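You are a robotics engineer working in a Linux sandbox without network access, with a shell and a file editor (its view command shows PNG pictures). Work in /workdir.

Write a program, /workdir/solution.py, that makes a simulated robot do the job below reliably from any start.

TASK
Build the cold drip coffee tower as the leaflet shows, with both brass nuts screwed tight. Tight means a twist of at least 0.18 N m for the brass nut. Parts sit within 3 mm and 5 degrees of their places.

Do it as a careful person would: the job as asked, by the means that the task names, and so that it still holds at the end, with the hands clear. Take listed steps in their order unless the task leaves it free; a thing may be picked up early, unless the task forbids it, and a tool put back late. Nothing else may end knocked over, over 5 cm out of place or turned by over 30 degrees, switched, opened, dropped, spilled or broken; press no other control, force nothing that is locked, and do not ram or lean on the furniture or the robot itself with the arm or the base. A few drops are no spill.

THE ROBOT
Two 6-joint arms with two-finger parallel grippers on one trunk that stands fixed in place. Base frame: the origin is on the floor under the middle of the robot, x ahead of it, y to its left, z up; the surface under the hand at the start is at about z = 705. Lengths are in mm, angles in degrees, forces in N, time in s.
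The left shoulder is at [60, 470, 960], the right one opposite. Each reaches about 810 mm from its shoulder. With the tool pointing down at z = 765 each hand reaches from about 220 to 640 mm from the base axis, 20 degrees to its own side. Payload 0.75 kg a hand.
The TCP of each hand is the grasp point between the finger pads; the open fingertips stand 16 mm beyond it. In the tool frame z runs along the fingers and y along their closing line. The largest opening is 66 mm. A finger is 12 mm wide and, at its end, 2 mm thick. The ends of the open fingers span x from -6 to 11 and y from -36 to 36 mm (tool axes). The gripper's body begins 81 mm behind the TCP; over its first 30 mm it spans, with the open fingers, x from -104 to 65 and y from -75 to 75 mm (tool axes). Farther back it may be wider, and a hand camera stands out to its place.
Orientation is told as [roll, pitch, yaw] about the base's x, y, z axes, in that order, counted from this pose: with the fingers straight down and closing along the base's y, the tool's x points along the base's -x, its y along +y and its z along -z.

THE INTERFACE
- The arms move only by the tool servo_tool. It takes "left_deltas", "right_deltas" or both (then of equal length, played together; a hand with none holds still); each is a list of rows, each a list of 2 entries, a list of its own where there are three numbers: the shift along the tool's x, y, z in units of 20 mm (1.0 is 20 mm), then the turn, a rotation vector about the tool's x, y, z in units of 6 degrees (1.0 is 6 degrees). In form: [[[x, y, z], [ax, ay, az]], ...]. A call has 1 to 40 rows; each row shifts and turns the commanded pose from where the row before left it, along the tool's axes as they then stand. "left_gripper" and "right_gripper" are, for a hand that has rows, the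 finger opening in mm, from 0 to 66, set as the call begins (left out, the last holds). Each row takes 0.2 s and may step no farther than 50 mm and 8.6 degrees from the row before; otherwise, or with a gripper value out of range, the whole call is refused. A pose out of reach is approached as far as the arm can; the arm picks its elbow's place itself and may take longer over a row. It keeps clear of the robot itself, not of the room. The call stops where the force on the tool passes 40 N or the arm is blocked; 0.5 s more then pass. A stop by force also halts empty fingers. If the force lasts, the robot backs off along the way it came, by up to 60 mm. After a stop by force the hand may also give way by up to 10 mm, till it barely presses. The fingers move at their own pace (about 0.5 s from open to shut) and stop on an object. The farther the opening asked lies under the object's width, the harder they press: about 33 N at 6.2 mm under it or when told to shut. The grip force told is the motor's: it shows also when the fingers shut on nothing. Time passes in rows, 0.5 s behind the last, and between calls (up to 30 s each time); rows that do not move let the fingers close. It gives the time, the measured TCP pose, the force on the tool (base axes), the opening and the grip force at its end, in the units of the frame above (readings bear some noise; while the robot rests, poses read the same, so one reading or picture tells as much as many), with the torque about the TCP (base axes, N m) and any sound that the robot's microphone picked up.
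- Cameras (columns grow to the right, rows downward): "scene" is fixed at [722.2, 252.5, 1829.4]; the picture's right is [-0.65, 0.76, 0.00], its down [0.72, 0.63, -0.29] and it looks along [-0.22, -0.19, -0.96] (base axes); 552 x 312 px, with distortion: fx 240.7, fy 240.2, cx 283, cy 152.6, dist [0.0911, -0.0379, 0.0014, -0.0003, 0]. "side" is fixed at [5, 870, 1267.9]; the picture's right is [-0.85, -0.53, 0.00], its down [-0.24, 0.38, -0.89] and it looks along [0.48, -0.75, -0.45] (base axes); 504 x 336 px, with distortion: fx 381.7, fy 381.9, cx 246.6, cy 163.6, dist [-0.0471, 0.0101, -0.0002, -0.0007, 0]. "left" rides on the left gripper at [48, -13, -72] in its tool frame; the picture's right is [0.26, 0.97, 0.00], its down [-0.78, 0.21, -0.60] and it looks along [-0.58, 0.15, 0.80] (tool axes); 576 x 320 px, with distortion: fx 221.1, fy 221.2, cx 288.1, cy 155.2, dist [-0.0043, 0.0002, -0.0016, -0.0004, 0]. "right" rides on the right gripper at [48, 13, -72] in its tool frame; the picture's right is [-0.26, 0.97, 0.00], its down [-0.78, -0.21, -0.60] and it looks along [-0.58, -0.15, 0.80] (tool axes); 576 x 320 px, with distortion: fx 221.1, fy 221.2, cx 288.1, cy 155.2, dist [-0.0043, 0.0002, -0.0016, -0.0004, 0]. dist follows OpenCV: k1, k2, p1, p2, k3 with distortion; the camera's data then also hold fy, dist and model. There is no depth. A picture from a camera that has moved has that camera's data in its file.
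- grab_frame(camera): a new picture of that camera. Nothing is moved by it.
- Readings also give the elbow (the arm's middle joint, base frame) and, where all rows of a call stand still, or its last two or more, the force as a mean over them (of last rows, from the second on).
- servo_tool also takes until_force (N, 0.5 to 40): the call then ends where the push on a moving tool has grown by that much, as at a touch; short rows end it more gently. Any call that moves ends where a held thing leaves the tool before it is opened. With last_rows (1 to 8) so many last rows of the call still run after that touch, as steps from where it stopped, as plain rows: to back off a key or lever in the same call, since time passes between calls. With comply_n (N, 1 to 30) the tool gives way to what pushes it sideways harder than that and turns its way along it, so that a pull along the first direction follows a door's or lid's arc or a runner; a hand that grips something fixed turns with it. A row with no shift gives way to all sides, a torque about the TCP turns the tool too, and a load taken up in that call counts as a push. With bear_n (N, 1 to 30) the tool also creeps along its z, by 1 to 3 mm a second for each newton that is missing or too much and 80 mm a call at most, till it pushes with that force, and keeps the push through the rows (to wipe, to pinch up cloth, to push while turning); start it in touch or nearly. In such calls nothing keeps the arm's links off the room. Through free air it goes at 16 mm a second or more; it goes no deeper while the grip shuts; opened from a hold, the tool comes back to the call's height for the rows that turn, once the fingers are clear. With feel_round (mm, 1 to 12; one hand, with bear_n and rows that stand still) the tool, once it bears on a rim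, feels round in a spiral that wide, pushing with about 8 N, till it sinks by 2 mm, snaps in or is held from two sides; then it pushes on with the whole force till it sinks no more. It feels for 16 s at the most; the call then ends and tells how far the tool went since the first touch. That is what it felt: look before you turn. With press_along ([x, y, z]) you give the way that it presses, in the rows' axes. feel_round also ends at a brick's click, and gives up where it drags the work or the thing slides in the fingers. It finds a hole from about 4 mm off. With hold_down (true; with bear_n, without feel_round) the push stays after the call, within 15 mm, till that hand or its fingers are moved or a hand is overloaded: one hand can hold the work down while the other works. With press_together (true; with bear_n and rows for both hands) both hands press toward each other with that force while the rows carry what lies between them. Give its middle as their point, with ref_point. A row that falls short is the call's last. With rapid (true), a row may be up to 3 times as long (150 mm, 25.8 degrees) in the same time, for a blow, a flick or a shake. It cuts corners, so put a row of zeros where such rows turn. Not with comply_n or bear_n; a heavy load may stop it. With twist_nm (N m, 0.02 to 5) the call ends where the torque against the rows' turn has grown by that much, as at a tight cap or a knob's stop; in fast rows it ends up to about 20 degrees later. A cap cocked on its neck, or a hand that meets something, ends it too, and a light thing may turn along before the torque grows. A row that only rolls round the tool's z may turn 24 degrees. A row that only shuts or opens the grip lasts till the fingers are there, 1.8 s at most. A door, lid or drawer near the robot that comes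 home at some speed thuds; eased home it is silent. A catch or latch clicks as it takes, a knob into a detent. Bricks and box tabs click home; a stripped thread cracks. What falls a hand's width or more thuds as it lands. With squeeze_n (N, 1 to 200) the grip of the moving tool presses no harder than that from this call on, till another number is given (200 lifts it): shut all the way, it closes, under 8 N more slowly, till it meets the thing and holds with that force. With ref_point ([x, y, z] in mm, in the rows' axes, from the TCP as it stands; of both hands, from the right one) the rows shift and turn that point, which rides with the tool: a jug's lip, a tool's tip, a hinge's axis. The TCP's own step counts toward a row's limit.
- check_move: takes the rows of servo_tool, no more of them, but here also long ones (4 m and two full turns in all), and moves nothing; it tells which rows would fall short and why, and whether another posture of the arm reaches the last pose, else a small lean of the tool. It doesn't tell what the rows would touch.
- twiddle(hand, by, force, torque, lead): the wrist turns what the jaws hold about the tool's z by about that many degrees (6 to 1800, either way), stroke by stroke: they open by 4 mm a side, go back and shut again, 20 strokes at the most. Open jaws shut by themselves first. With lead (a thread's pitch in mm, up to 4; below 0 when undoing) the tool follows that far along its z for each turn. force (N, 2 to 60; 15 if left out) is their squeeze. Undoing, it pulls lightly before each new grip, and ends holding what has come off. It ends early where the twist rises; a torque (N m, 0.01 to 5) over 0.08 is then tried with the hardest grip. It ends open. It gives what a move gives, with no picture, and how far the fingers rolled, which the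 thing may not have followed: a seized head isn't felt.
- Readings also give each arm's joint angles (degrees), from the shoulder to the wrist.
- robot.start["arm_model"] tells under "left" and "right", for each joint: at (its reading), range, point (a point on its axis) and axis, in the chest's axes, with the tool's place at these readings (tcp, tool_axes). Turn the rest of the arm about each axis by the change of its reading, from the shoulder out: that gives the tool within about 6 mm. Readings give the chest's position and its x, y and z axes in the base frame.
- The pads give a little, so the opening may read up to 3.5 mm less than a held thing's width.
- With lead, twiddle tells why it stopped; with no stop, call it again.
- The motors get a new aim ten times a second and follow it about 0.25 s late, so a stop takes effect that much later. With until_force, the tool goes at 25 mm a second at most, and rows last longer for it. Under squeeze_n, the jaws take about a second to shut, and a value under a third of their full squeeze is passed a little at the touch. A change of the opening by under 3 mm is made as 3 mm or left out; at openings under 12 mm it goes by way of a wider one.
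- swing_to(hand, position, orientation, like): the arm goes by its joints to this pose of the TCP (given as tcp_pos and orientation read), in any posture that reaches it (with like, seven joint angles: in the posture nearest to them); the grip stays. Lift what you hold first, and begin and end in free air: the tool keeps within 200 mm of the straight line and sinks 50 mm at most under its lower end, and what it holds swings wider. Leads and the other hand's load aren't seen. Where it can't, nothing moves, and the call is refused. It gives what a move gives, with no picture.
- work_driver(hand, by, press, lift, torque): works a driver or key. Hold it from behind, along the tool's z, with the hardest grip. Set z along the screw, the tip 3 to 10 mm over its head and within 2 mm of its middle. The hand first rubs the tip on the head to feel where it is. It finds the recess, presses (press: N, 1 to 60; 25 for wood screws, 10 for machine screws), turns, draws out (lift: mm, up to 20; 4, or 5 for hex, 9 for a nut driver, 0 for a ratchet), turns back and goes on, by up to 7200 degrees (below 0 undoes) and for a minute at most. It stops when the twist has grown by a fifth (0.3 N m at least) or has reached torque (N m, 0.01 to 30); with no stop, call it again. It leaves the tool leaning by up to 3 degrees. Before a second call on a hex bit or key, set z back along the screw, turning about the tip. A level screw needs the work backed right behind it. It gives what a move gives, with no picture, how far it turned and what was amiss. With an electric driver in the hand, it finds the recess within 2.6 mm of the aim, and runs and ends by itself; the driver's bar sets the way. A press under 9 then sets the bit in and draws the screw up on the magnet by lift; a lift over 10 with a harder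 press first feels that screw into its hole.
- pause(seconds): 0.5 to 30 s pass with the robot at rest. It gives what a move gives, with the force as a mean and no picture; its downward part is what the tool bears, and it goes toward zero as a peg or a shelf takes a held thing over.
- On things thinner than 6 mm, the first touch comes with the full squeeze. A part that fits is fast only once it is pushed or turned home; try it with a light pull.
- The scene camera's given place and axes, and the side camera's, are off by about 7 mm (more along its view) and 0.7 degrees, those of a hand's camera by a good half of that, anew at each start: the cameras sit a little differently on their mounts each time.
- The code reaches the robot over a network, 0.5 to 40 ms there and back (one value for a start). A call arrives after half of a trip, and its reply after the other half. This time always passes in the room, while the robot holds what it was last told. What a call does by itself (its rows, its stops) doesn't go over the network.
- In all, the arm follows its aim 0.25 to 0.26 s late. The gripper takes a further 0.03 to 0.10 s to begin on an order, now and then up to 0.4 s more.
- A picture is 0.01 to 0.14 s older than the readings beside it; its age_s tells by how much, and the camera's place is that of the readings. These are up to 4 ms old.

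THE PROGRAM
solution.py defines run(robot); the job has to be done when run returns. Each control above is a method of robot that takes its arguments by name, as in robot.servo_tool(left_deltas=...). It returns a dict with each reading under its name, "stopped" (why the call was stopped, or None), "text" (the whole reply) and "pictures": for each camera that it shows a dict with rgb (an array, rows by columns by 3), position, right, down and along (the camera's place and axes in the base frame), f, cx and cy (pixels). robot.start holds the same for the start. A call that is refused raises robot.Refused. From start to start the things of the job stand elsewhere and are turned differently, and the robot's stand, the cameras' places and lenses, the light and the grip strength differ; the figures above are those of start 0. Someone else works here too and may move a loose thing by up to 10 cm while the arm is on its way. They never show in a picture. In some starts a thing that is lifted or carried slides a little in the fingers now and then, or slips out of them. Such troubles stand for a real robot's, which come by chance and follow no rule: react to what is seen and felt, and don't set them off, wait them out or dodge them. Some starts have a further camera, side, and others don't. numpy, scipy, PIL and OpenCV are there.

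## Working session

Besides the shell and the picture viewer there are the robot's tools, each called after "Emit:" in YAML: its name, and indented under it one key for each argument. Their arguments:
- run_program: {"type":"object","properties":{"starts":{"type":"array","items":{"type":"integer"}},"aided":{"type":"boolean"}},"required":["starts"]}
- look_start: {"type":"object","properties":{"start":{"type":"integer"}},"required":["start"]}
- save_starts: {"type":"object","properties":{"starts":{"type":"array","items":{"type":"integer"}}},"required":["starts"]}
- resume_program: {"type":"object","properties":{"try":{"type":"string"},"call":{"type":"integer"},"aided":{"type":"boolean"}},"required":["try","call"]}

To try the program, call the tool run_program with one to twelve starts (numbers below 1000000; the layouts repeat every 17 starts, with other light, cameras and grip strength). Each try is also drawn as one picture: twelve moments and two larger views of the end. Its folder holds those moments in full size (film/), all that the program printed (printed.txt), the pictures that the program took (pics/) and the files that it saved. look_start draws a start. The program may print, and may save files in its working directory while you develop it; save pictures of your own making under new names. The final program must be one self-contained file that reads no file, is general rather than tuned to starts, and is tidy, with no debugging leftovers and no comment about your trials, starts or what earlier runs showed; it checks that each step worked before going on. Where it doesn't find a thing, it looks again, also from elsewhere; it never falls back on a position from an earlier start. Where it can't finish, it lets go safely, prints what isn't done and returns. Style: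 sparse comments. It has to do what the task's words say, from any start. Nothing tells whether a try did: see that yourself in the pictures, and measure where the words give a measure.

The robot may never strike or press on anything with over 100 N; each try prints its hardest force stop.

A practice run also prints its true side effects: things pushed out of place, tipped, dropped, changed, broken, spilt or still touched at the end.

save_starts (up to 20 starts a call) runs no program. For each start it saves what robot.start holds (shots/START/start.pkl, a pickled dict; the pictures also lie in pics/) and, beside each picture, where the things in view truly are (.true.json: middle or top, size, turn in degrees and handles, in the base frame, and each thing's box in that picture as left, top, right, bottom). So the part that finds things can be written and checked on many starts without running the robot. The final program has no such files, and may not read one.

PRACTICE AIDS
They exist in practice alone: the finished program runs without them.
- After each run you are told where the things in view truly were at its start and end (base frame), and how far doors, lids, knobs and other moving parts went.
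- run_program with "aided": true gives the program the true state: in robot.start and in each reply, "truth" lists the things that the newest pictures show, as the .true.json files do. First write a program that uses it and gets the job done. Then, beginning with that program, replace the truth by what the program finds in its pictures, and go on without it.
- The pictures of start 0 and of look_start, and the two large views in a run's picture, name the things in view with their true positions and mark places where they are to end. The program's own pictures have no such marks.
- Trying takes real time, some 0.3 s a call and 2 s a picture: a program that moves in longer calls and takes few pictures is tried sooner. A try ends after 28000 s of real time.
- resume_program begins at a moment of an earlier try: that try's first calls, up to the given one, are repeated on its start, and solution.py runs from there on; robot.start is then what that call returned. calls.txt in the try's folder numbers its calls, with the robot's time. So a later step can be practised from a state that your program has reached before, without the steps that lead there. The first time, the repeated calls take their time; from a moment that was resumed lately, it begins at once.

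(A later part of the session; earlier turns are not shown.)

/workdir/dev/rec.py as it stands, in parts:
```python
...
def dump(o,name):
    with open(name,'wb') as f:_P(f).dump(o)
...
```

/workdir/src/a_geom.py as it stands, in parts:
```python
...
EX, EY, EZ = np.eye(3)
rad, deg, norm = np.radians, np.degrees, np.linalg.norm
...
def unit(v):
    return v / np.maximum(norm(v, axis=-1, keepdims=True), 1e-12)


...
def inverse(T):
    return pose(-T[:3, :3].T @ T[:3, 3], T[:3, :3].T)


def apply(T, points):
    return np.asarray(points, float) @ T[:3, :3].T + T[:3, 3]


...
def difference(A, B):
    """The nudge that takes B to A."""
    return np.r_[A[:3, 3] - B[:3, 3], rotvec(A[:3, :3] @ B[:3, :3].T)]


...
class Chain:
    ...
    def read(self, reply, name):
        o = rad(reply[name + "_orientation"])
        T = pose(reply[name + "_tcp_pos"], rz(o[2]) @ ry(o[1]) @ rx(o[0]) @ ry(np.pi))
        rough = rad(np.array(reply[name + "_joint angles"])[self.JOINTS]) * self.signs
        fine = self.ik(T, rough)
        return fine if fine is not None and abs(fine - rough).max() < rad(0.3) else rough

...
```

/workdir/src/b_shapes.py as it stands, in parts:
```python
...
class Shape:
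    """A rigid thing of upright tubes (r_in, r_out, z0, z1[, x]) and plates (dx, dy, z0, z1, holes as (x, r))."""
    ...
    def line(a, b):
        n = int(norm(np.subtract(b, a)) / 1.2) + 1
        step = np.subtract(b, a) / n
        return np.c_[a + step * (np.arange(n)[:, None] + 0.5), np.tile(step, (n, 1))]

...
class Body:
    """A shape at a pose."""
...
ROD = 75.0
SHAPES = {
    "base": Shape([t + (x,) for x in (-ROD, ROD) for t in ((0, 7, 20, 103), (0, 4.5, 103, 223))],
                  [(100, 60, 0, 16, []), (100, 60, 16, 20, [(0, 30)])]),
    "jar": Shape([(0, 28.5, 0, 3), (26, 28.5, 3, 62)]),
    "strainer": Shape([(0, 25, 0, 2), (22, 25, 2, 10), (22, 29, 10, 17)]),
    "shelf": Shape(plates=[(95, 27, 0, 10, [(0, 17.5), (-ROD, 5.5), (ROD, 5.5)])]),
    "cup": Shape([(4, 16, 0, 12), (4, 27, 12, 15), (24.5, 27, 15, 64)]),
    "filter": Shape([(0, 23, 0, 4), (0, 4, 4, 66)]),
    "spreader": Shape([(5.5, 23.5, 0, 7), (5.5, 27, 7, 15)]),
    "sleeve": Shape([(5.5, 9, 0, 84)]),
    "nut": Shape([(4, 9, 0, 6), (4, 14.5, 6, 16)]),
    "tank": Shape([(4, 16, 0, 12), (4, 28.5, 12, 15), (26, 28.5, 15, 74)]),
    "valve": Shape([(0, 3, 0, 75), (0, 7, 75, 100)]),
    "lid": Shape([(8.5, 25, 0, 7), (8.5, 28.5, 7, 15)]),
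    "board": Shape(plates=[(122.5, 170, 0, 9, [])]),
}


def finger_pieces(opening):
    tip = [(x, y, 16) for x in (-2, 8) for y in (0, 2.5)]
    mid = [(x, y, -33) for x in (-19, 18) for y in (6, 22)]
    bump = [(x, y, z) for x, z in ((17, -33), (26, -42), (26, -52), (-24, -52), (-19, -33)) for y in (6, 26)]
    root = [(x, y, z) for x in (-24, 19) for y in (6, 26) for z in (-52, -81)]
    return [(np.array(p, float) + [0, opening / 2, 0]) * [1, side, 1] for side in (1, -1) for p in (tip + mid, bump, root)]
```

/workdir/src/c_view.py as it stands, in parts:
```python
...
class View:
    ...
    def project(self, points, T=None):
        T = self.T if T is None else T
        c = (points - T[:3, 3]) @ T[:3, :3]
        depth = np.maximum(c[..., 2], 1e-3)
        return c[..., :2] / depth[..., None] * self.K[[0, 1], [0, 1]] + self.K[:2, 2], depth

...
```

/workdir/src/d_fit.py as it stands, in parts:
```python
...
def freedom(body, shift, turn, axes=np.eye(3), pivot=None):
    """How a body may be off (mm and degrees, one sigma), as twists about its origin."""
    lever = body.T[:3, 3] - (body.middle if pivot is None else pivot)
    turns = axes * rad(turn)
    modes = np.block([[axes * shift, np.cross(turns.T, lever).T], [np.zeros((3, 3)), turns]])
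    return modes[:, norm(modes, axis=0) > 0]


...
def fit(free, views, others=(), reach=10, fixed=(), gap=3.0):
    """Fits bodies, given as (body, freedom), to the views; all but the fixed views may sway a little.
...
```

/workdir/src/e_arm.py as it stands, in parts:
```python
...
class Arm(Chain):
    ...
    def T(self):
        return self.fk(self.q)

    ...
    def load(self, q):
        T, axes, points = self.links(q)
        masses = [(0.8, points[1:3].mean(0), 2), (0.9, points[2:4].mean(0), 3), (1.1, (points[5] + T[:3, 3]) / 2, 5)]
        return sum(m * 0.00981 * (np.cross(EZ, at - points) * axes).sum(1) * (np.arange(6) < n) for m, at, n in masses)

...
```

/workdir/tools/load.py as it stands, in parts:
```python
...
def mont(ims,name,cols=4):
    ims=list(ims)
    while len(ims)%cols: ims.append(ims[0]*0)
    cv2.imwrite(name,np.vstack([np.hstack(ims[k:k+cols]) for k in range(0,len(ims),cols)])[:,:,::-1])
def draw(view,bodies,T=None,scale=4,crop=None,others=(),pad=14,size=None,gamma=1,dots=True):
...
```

```bash
cd /workdir && grep -v '^ *$' runs/016_start0/printed.txt | cut -c1-150 | sed 's/  */ /g' | head -120
```

```text
lid [285. 30.] 12.3
 refit [0.21 1.77 2.26] 0.71
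 creep [-0.02 -0.51 -0.47] [ 0.36 -0.04 -0. ] [-0.38 0.25 0.05 0.49 0.46 -0.86] [-1. 1. -1. 1. 1. -1.]
 at [ 0.6 -0.67 -0.67] None
 opening 55.9 12.3 [ 1.96 -0.88 -0.68]
 opening 55.9
 creep [-0.45 0.37 -1.31] [0.02 0.06 0.23] [ 0.04 0.34 -0.06 0.28 0.08 -0.51] [ 1. 1. -1. 1. 1. -1.]
filter [ 0. 35.] 25.9
 refit [-0.8 -1.69 0.69] 0.8
 creep [-1.27 0.42 -0.4 ] [-0.16 0.26 -0.15] [ 0.05 0.05 0.17 -0.11 0.08 0.32] [ 1. 1. 1. -1. -1. 1.]
 creep [-0.94 -0.72 0.16] [ 0.13 -0.08 0.18] [-0.16 -0.17 0.23 -0.05 -0.21 -0.3 ] [ 1. 1. 1. -1. -1. 1.]
 creep [ 0.94 -0.35 -0.58] [0.03 0.1 0.04] [ 0.02 0.26 -0.33 -0.01 0.15 -0.07] [ 1. 1. 1. -1. -1. 1.]
 creep [-1.02 0.41 -0.24] [-0.16 -0.15 -0.1 ] [ 0.01 -0.2 0.41 -0.06 -0.33 0.29] [ 1. 1. 1. -1. -1. 1.]
 at [-0.2 0.55 -0.88] None
 opening 6.6 27.2 [ 0.79 0.13 -1.39]
 opening 6.6
 creep [-1.64 0.28 -0.89] [ 0.15 0.12 -0.14] [-0.11 0.01 0.26 0.08 -0.12 -0.01] [ 1. 1. -1. -1. -1. 1.]
 creep [ 0.96 -0.49 1.6 ] [0.14 0.12 0.18] [-0.01 -0.02 -0.35 0.03 0.43 -0.39] [ 1. 1. -1. -1. -1. 1.]
 creep [-0.23 0.98 -0.78] [-0.06 -0.03 0.14] [ 0.16 -0.01 0.23 -0.05 -0.23 0.14] [ 1. 1. -1. -1. -1. 1.]
 creep [ 0.73 0.47 -0.71] [-0.25 0.13 0.06] [ 0.22 0.22 -0.14 -0.17 0.07 0.31] [ 1. 1. -1. -1. -1. 1.]
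valve [ 0. 35.] 30.0
 refit [ 1.51 -0.85 0.36] 0.42
 creep [ 0.66 -2. -2.38] [-0.31 -0.11 0.13] [-0.11 0.25 0.29 -0.41 -0.34 0.16] [-1. 1. 1. -1. -1. 1.]
 creep [-0.7 0.25 -0.08] [-0.12 0.16 0.06] [ 0.09 0.07 -0.05 0.06 0.16 -0.07] [-1. 1. 1. -1. -1. 1.]
 at [-0.52 -0.06 0.31] None
 opening 11.9 17.0 [-0.62 -0.16 -0.19]
 opening 11.9
 creep [-1.95 1.55 -1.45] [ 0.03 0.14 -0.12] [ 0.26 0.2 -0.03 0.29 -0.01 0.24] [-1. 1. 1. -1. -1. 1.]
 creep [0.7 0.16 1.12] [-0.16 0.13 -0.21] [-0.1 0.11 -0.41 0.09 0.5 -0.12] [-1. 1. 1. -1. -1. 1.]
 creep [-0.7 -0.88 -0.49] [-0.05 -0.03 0.19] [ 0.05 -0.12 0.38 -0.14 -0.25 0.03] [-1. 1. 1. -1. -1. 1.]
 creep [0.81 0.11 0.48] [ 0.36 -0.18 0. ] [-0.11 -0.21 0.1 0.01 -0.32 -0.03] [-1. 1. 1. -1. -1. 1.]
cup [45. 35.] 21.6
 refit [-0.28 -1.67 1.12] 0.72
 creep [ 0.78 -0.85 0.29] [ 0.21 0.26 -0.15] [-0.21 0.22 -0.46 0.17 0.43 -0.35] [ 1. 1. -1. -1. -1. 1.]
 creep [0.09 0.62 0.43] [-0.02 -0.18 0.14] [ 0.12 -0.18 0.16 -0.03 -0.16 0.04] [ 1. 1. -1. -1. -1. 1.]
 at [0.5 0.9 0.3] None
 opening 53.2 16.7 [1.39 0.8 0.12]
 opening 53.2
 creep [-0.1 0.44 -0.27] [-0.07 -0.16 -0. ] [ 0.08 -0.07 0.16 -0.03 -0.21 0.18] [-1. 1. -1. -1. -1. 1.]
nut [330. 20.] 12.4
 refit [-1.38 2.02 0.32] 0.71
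 creep [ 0.82 0.42 -0.57] [ 0.1 -0.08 0.2 ] [ 0.03 0.19 -0.18 0.11 0. -0.28] [-1. 1. -1. 1. -1. -1.]
 at [ 0.16 0.49 -0.07] None
 opening 28.4 19.1 [ 2.47 0.36 -0.09]
 opening 28.4
 creep [-0.19 2.43 0.43] [0.25 0.02 0.62] [ 0.31 0.03 -0.12 0.17 0.26 -0.41] [ 1. 1. -1. 1. -1. -1.]
 creep [-0.33 0.63 -0.6 ] [-0.02 -0.12 0.12] [ 0.12 0.02 0.14 0.09 -0.26 -0.14] [ 1. 1. -1. 1. -1. -1.]
 creep [ 0.37 -0.56 -0.79] [ 0.02 0.02 -0.25] [-0.12 0.15 -0.05 0.11 -0.1 0.02] [ 1. 1. -1. 1. -1. -1.]
sleeve [ 0. 40.] 28.8
 refit [-0.09 -3.22 -0.52] 0.61
 creep [ 1.07 -1.94 -0.91] [-0.16 0.14 -0.31] [-0.29 0.23 -0.19 -0. 0.16 -0.05] [ 1. 1. -1. -1. -1. 1.]
 creep [0.54 0.93 0.75] [ 0.05 -0.08 0.08] [ 0.05 0.01 -0.22 -0.02 0.1 -0.07] [ 1. 1. -1. -1. -1. 1.]
 creep [-1.57 0.56 0.29] [-0.26 0.06 -0.05] [0.21 0.02 0.03 0. 0.3 0.18] [ 1. 1. -1. -1. -1. 1.]
 creep [ 1.1 -0.27 0.64] [ 0.26 -0.15 -0.06] [-0.15 -0.14 0.01 0.03 -0.19 -0.03] [ 1. 1. -1. -1. -1. 1.]
 at [ 0.39 1.14 -0.09] None
 opening 17.2 19.4 [ 1.21 1.74 -0.49]
 opening 17.2
 creep [-1.48 -1.09 -1.13] [0.02 0.27 0.03] [-0.03 -0.12 0.48 0.13 -0.24 -0.05] [ 1. 1. -1. -1. -1. 1.]
 creep [ 0.35 -0.02 0.04] [-0.05 -0.12 -0.04] [ 0. 0.04 -0.06 -0.09 0.02 0.11] [ 1. 1. -1. -1. -1. 1.]
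strainer [30. 30.] 15.6
 refit [ 0.53 1.05 -1.32] 0.74
 creep [ 0.33 0.94 -0.34] [-0.26 -0.19 0.02] [ 0.25 -0.03 0.15 -0.14 -0.46 0.21] [ 1. 1. -1. 1. -1. -1.]
 at [0.85 1.46 0.42] None
 opening 57.2 12.5 [2.34 1.89 0.42]
 opening 57.2
 creep [ 1.83 1.11 -0.61] [-0.25 -0.32 0.34] [ 0.26 0.18 -0.18 -0.05 -0.37 -0.15] [ 1. 1. -1. 1. -1. -1.]
 creep [-1.46 0.28 -0.99] [ 0.16 0.34 -0.13] [-0.03 0.08 0.09 0.01 0.17 0.15] [ 1. 1. -1. 1. -1. -1.]
 creep [ 0.31 -0.56 0.87] [ 0.01 -0.01 -0.14] [-0.06 -0.1 -0.06 -0.1 0.1 0.19] [ 1. 1. -1. 1. -1. -1.]
shelf [ 0. 10.] 10.8
 refit [ 0.58 -1.25 0.38] 0.77
 creep [1.6 0.6 0.81] [-0.2 -0.1 0.03] [ 0.09 0.16 -0.5 -0.22 0.35 0.15] [-1. 1. -1. -1. -1. 1.]
 creep [ 0.19 -0.22 0.63] [ 0.19 0.12 -0.21] [-0.13 -0.04 -0.11 0.3 0.17 -0.13] [-1. 1. -1. -1. -1. 1.]
 at [ 0.95 -0.39 1.02] None
 opening 53.0 33.4 [ 1.86 -0.12 0.9 ]
 opening 53.0
 creep [ 1.41 -1.31 -0.79] [0.26 0.13 0.03] [-0.32 0.22 -0.3 0.33 0.02 -0.56] [ 1. 1. -1. -1. -1. 1.]
 creep [-0.46 0.33 -0.41] [ 0.05 -0.18 0.07] [ 0.06 -0.1 0.31 -0.07 -0.38 0.1 ] [ 1. 1. -1. -1. -1. 1.]
spreader [60. 30.] 14.3
 refit [-1.31 0.2 -0.72] 0.81
 creep [ 1.12 -0.63 0.78] [-0.14 -0.17 0.15] [ 0.02 0.06 -0.36 -0.12 0.11 -0.06] [ 1. 1. -1. -1. -1. -1.]
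 creep [-0.06 0.08 0.47] [ 0.09 0.03 -0.16] [-0.04 -0.04 0.02 0.12 0.06 0.09] [ 1. 1. -1. -1. -1. -1.]
 at [-1.33 0.49 0.91] None
 opening 53.0 13.1 [-0.05 -0.23 0.23]
 opening 53.0
 creep [ 0.56 -0.17 -0.36] [-0.02 0.05 0.1 ] [ 0.03 0.24 -0.42 -0.06 0.22 0. ] [ 1. 1. -1. -1. -1. -1.]
jar [15. 35.] 21.1
 refit [ 1.12 -1.89 -0.16] 0.64
 creep [0.73 0.84 0.61] [ 0.03 -0.05 -0.07] [ 0.1 0.04 -0.22 0.09 0.18 0.02] [-1. 1. -1. -1. -1. 1.]
 creep [-1.32 -0.52 -1.99] [ 0.1 0.05 -0.04] [-0.11 -0.01 0.39 -0.06 -0.3 0.15] [-1. 1. -1. -1. -1. 1.]
 creep [ 1.01 -0.07 1.55] [-0.01 -0.25 0.05] [-0. -0.09 -0.1 0.04 -0.08 -0.03] [-1. 1. -1. -1. -1. 1.]
 creep [ 1.02 1.04 -0.23] [-0.11 0.07 -0.08] [ 0.18 0.26 -0.44 -0.07 0.35 0.11] [-1. 1. -1. -1. -1. 1.]
 at [2.06 0.36 3.3 ] None
 opening 56.1 16.1 [ 1.35 -0.54 1.9 ]
 opening 56.1
 creep [-1.86 -0.21 -2.06] [0.16 0.23 0.03] [-0.1 -0.07 0.47 0.07 -0.21 -0.05] [-1. 1. -1. -1. -1. 1.]
 creep [0.06 1.38 0.21] [-0.08 0.06 -0.01] [ 0.17 -0.04 0.06 -0.12 0.14 0.19] [-1. 1. -1. -1. -1. 1.]
 creep [-0.02 0.95 0.43] [0.04 0.27 0.08] [ 0.09 0.01 -0.18 0.2 0.36 -0.33] [-1. 1. -1. -1. -1. 1.]
 creep [ 0.55 -0.36 -0.33] [ 0.06 -0.07 0.01] [-0.05 0.13 -0.21 0.12 -0.03 -0.11] [-1. 1. -1. -1. -1. 1.]
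tank [210. 35.] 16.0
 refit [1.62 1.11 0.06] 0.64
 creep [0.35 0.42 1.2 ] [-0.24 0.04 -0.09] [ 0.13 -0.21 0.19 -0.41 -0.19 0.36] [ 1. 1. -1. 1. -1. -1.]
 at [ 0.64 -0.66 4.01] None
 opening 56.1 15.7 [ 3.32 -0.92 5.56]
 opening 56.1
 creep [0.06 0.3 0.25] [-0.26 -0.03 -0.24] [ 0.13 -0.24 0.45 -0.33 -0.53 0.34] [ 1. 1. -1. 1. -1. -1.]
```

```bash
cd /workdir && cat > /tmp/a.py <<'E'
exec(open('tools/load.py').read())
O=load('runs/016_start0/out.pkl')
print([(o[0],o[1]) for o in O if o[1] in(35,0,-30)])
ks=list(dict.fromkeys(o[0] for o in O))
for name,sel in(('a',ks[:6]),('b',ks[6:])):
  ims=[]
  for k in sel:
    for w in('open','own',35,0,-30):
        o=[o for o in O if o[:2]==(k,w)]
        if not o: ims.append(np.zeros((300,300,3),np.uint8));continue
        o=o[0];ims.append(draw(o[2],[Body(k,o[3])],crop=True,size=300,dots=False,gamma=.8))
  mont(ims,f'v/{name}.png',5)
E
python /tmp/a.py
```

```text
[('lid', 35), ('lid', 0), ('lid', -30), ('filter', 35), ('filter', 0), ('filter', -30), ('valve', 35), ('valve', 0), ('valve', -30), ('cup', 35), ('cup', 0), ('cup', -30), ('nut', 35), ('nut', 0), ('nut', -30), ('sleeve', 35), ('sleeve', 0), ('sleeve', -30), ('strainer', 35), ('strainer', 0), ('strainer', -30), ('shelf', 35), ('shelf', 0), ('shelf', -30), ('spreader', 35), ('spreader', 0), ('spreader', -30), ('jar', 35), ('jar', 0), ('jar', -30), ('tank', 35), ('tank', 0), ('tank', -30)]
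```

View /workdir/v/a.png

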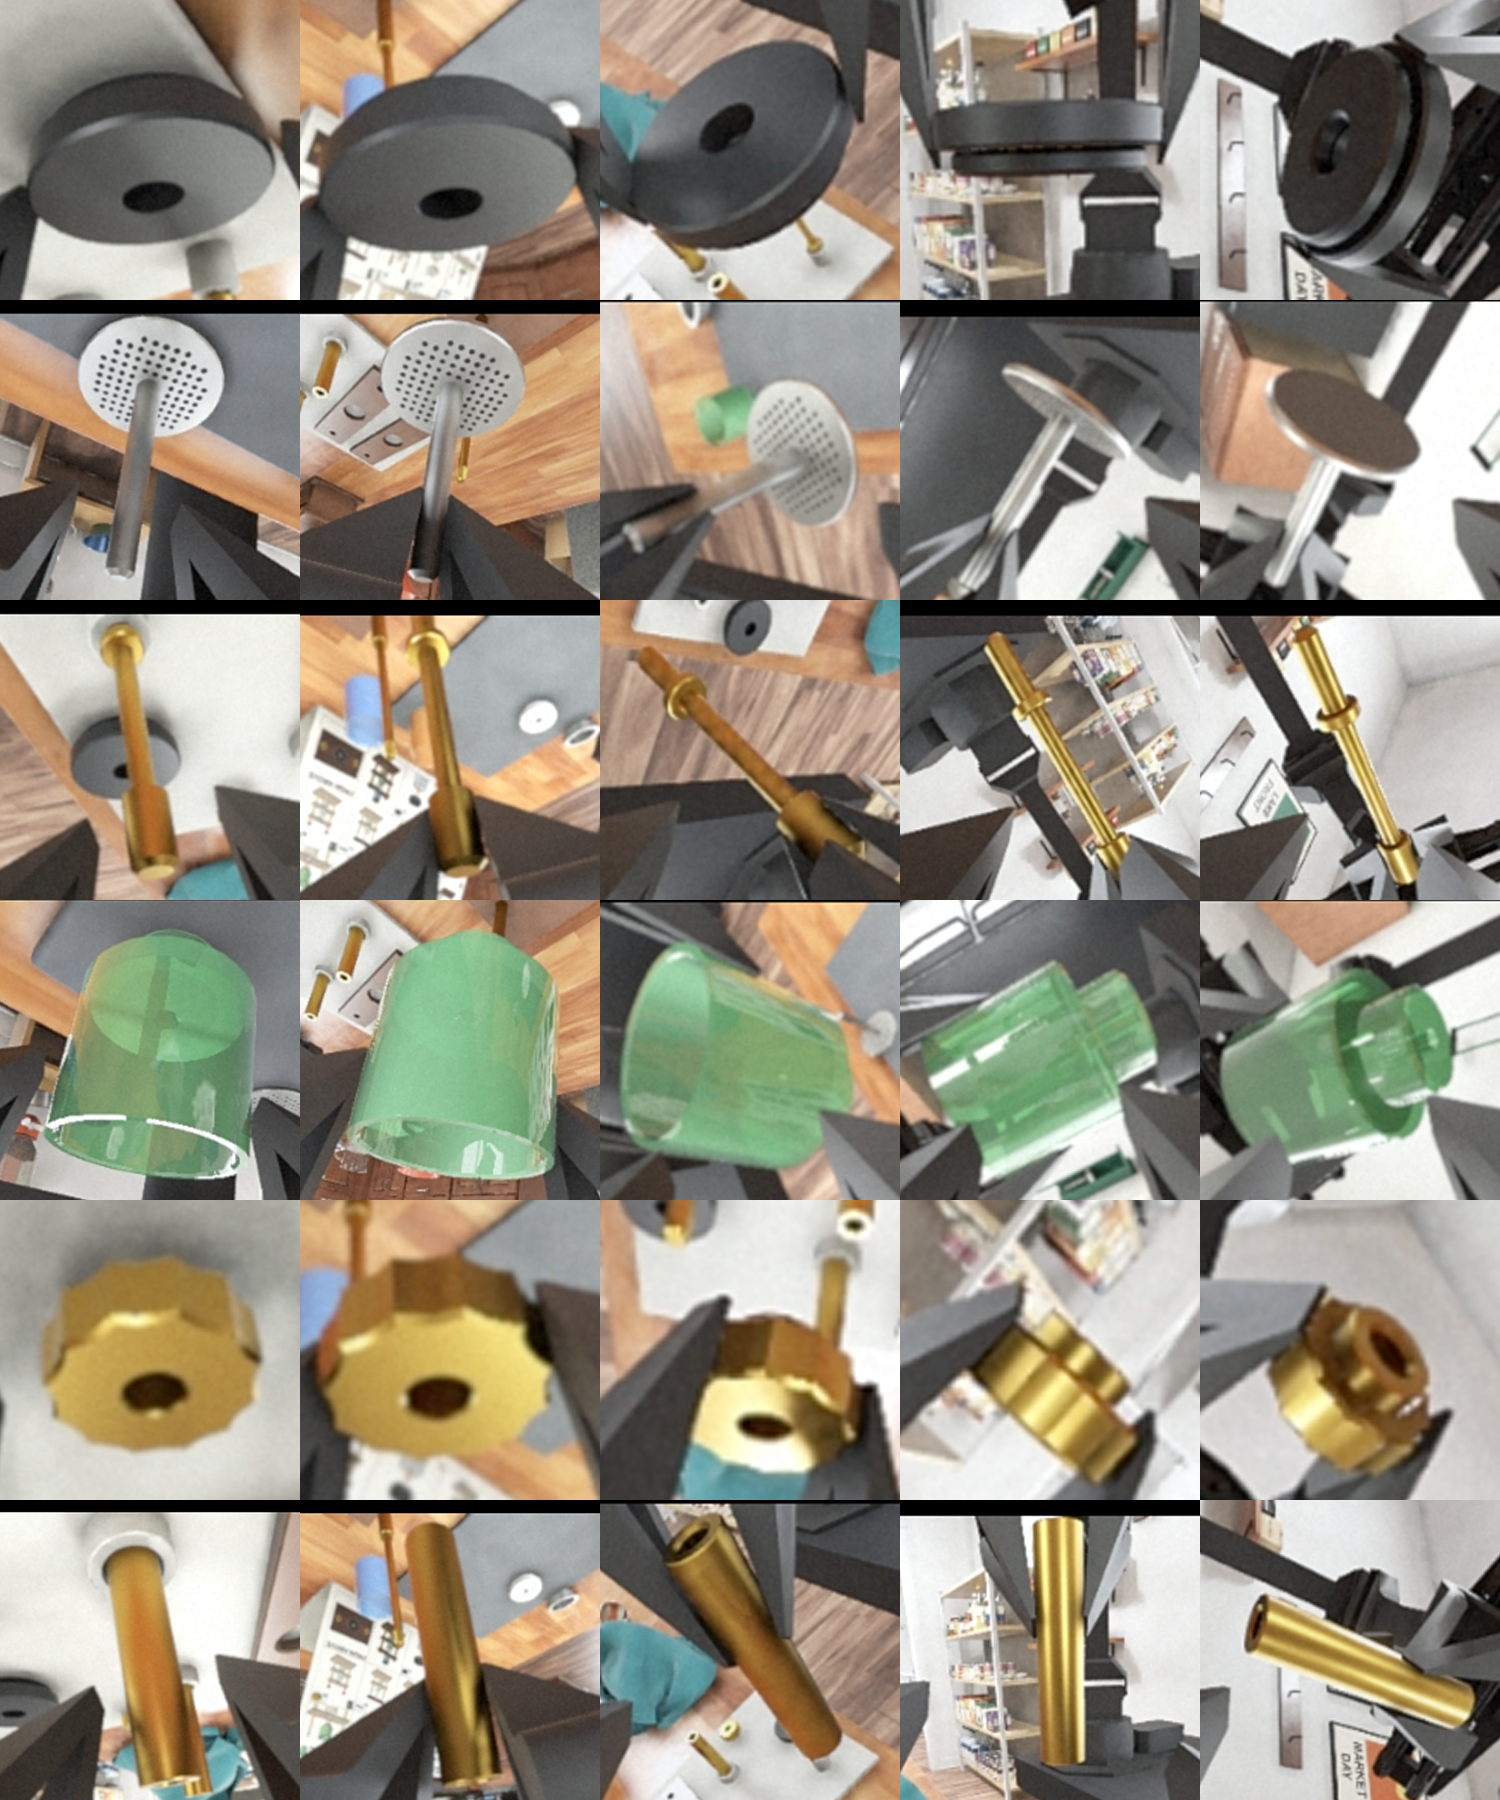

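View /workdir/v/b.png

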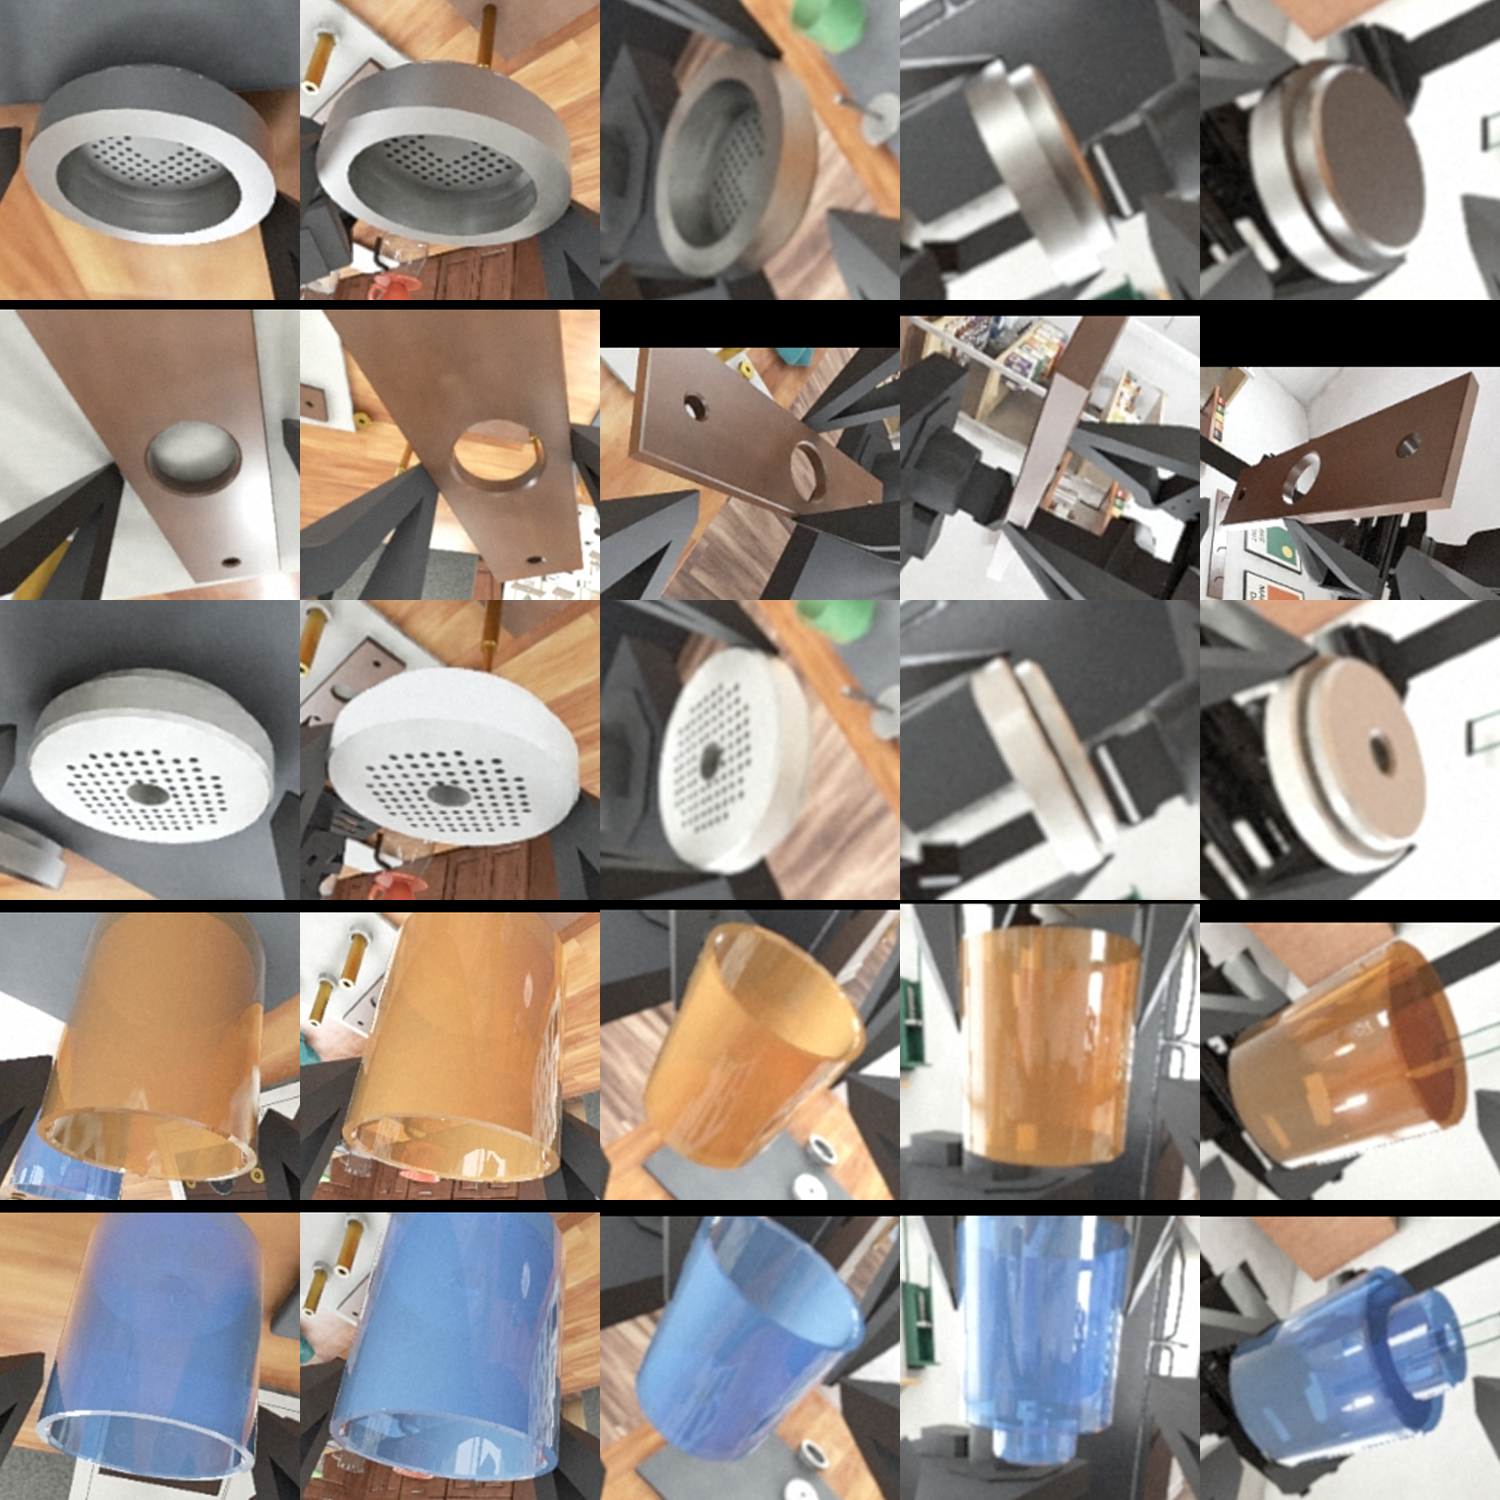

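```bash
cd /workdir && python - <<'E'
s=open('src/b_shapes.py').read()
a=s.index('SHAPES = {');b=s.index('def finger_pieces')
s=s[:a]+'''SHAPES = {
    "base": Shape([t + (x,) for x in (-ROD, ROD) for t in ((0, 7, 20, 103), (0, 4.5, 103, 223))],
                  [(100, 60, 0, 16, []), (100, 60, 16, 20, [(0, 30)])]),
    "jar": Shape([(0, 28.5, 0, 3), (26, 28.5, 3, 62)]),
    "strainer": Shape([(0, 25, 0, 2), (22, 25, 2, 7), (22, 29, 7, 17)]),
    "shelf": Shape(plates=[(95, 27, 0, 10, [(0, 16), (-ROD, 5.5), (ROD, 5.5)])]),
    "cup": Shape([(3, 15, 0, 16), (3, 27, 16, 19), (24.5, 27, 19, 64)]),
    "filter": Shape([(0, 23, 0, 3), (0, 4, 3, 66)]),
    "spreader": Shape([(5, 23.5, 0, 5), (5, 27, 5, 15)]),
    "sleeve": Shape([(5, 9, 0, 84)]),
    "nut": Shape([(4, 9, 0, 6), (4, 14.2, 6, 16)]),
    "tank": Shape([(4, 15, 0, 16), (4, 28.5, 16, 19), (26, 28.5, 19, 74)]),
    "valve": Shape([(0, 4, 0, 22), (0, 7, 22, 25), (0, 3.5, 25, 80), (0, 6.5, 80, 100)]),
    "lid": Shape([(7.5, 25, 0, 5), (7.5, 28.5, 5, 15)]),
    "board": Shape(plates=[(122.5, 170, 0, 9, [])]),
}


'''+s[b:]
open('src/b_shapes.py','w').write(s)
E
cat >> tools/load.py <<'E'
def meridian(v,b,cam=None,s=.12,wide=36,x0=0,zr=None,gamma=.75):
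    cam=v.T if cam is None else cam
    e=apply(inverse(b.T),cam[:3,3])-[x0,0,0];side=unit(np.cross(EZ,e));z0,z1=zr or (-4,b.shape.height+4)
    U,W=np.meshgrid(np.arange(-wide,wide,s),np.arange(z1,z0,-s));pts=U[...,None]*side+W[...,None]*EZ+[x0,0,0]
    im=cv2.remap((255*(v.rgb/255.)**gamma).astype(np.uint8),v.project(apply(b.T,pts),cam)[0].astype(np.float32),None,cv2.INTER_CUBIC)
    o=im.copy()
    for a in range(-wide//5*5+5,wide,5):
        x=int((a+wide)/s);cv2.line(o,(x,0),(x,im.shape[0]),(0,255,0) if a%10 else (255,0,0),1)
        if a%10==0:cv2.putText(im,str(a),(x+2,12),0,.4,(0,0,255))
    for a in range(int(z0)//5*5+5,int(z1),5):
        y=int((z1-a)/s);cv2.line(o,(0,y),(im.shape[1],y),(0,255,0) if a%10 else (255,0,0),1)
        if a%10==0:cv2.putText(im,str(a),(2,y-2),0,.4,(0,0,255))
    return cv2.addWeighted(im,.7,o,.3,0),e
def rowimg(ims):
    h=max(i.shape[0] for i in ims);return np.hstack([np.pad(i,((0,h-i.shape[0]),(0,4),(0,0))) for i in ims])
def colimg(ims,name):
    w=max(i.shape[1] for i in ims);cv2.imwrite(name,np.vstack([np.pad(i,((0,4),(0,w-i.shape[1]),(0,0))) for i in ims])[:,:,::-1])
E
cat > /tmp/a.py <<'E'
exec(open('tools/load.py').read())
O=load('runs/016_start0/out.pkl');M={};F={}
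for k in dict.fromkeys(o[0] for o in O):
    os_=[o for o in O if o[0]==k and o[1] in('own',35,0,-30)];b=Body(k,os_[0][3]);V=[o[2] for o in os_]
    fit([(b,freedom(b,(2,2,2),(3,3,0 if k!='shelf' else 2),b.T[:3,:3]))],V,fixed=V[:1])
    d=difference(b.T,os_[0][3]);Tt=os_[0][4]
    M[k],e=meridian(V[2],b,fit.cameras[2],s=.13,wide={'valve':12,'sleeve':14,'nut':18,'filter':27}.get(k,34));F[k]=b.T,V,fit.cameras
    print(k,round(b.score,2),'off in tool',Tt[:3,:3].T@(b.middle-apply(os_[0][3],b.shape.middle)),deg(Tt[:3,:3].T@d[3:]),'eye',np.hypot(*e[:2]).round(),e[2].round(1))
dump(F,'ck/F.pkl')
colimg([rowimg([M[k] for k in ks]) for ks in(('lid','strainer','spreader'),('valve','sleeve','filter','cup','nut'),('jar','tank'))],'v/a.png')
E
python /tmp/a.py
```

```text
lid 0.57 off in tool [-2.99 -1.89 -0.42] [-1.69 -0.8   0.98] eye 146.0 0.1
filter 0.4 off in tool [-0.07 -0.76 -1.29] [-1.82 -0.03  1.27] eye 147.0 31.0
valve 0.54 off in tool [-0.2 -0.5  0. ] [ 0.39 -0.36 -0.28] eye 150.0 49.3
cup 0.45 off in tool [ 0.98 -2.2  -1.63] [ 1.76 -0.05 -1.22] eye 151.0 30.9
nut 0.41 off in tool [-0.12 -2.74 -0.35] [ 0.13 -2.03 -0.03] eye 150.0 6.2
sleeve 0.66 off in tool [-0.8   1.37 -4.53] [ 0.63  0.18 -0.53] eye 154.0 41.5
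strainer 0.46 off in tool [-0.54 -1.38 -2.63] [ 0.6  -2.84 -0.31] eye 150.0 -0.8
shelf 0.6 off in tool [ 1.57  2.69 -2.05] [-1.57  0.49  0.45] eye 201.0 7.6
spreader 0.54 off in tool [-1.14  1.12 -1.57] [ 0.03 -0.57 -0.02] eye 153.0 4.4
jar 0.52 off in tool [ 0.89  0.15 -2.31] [ 1.02  0.18 -0.72] eye 149.0 29.9
tank 0.5 off in tool [ 0.34 -2.16 -2.04] [ 1.32  0.91 -0.97] eye 145.0 38.3
```

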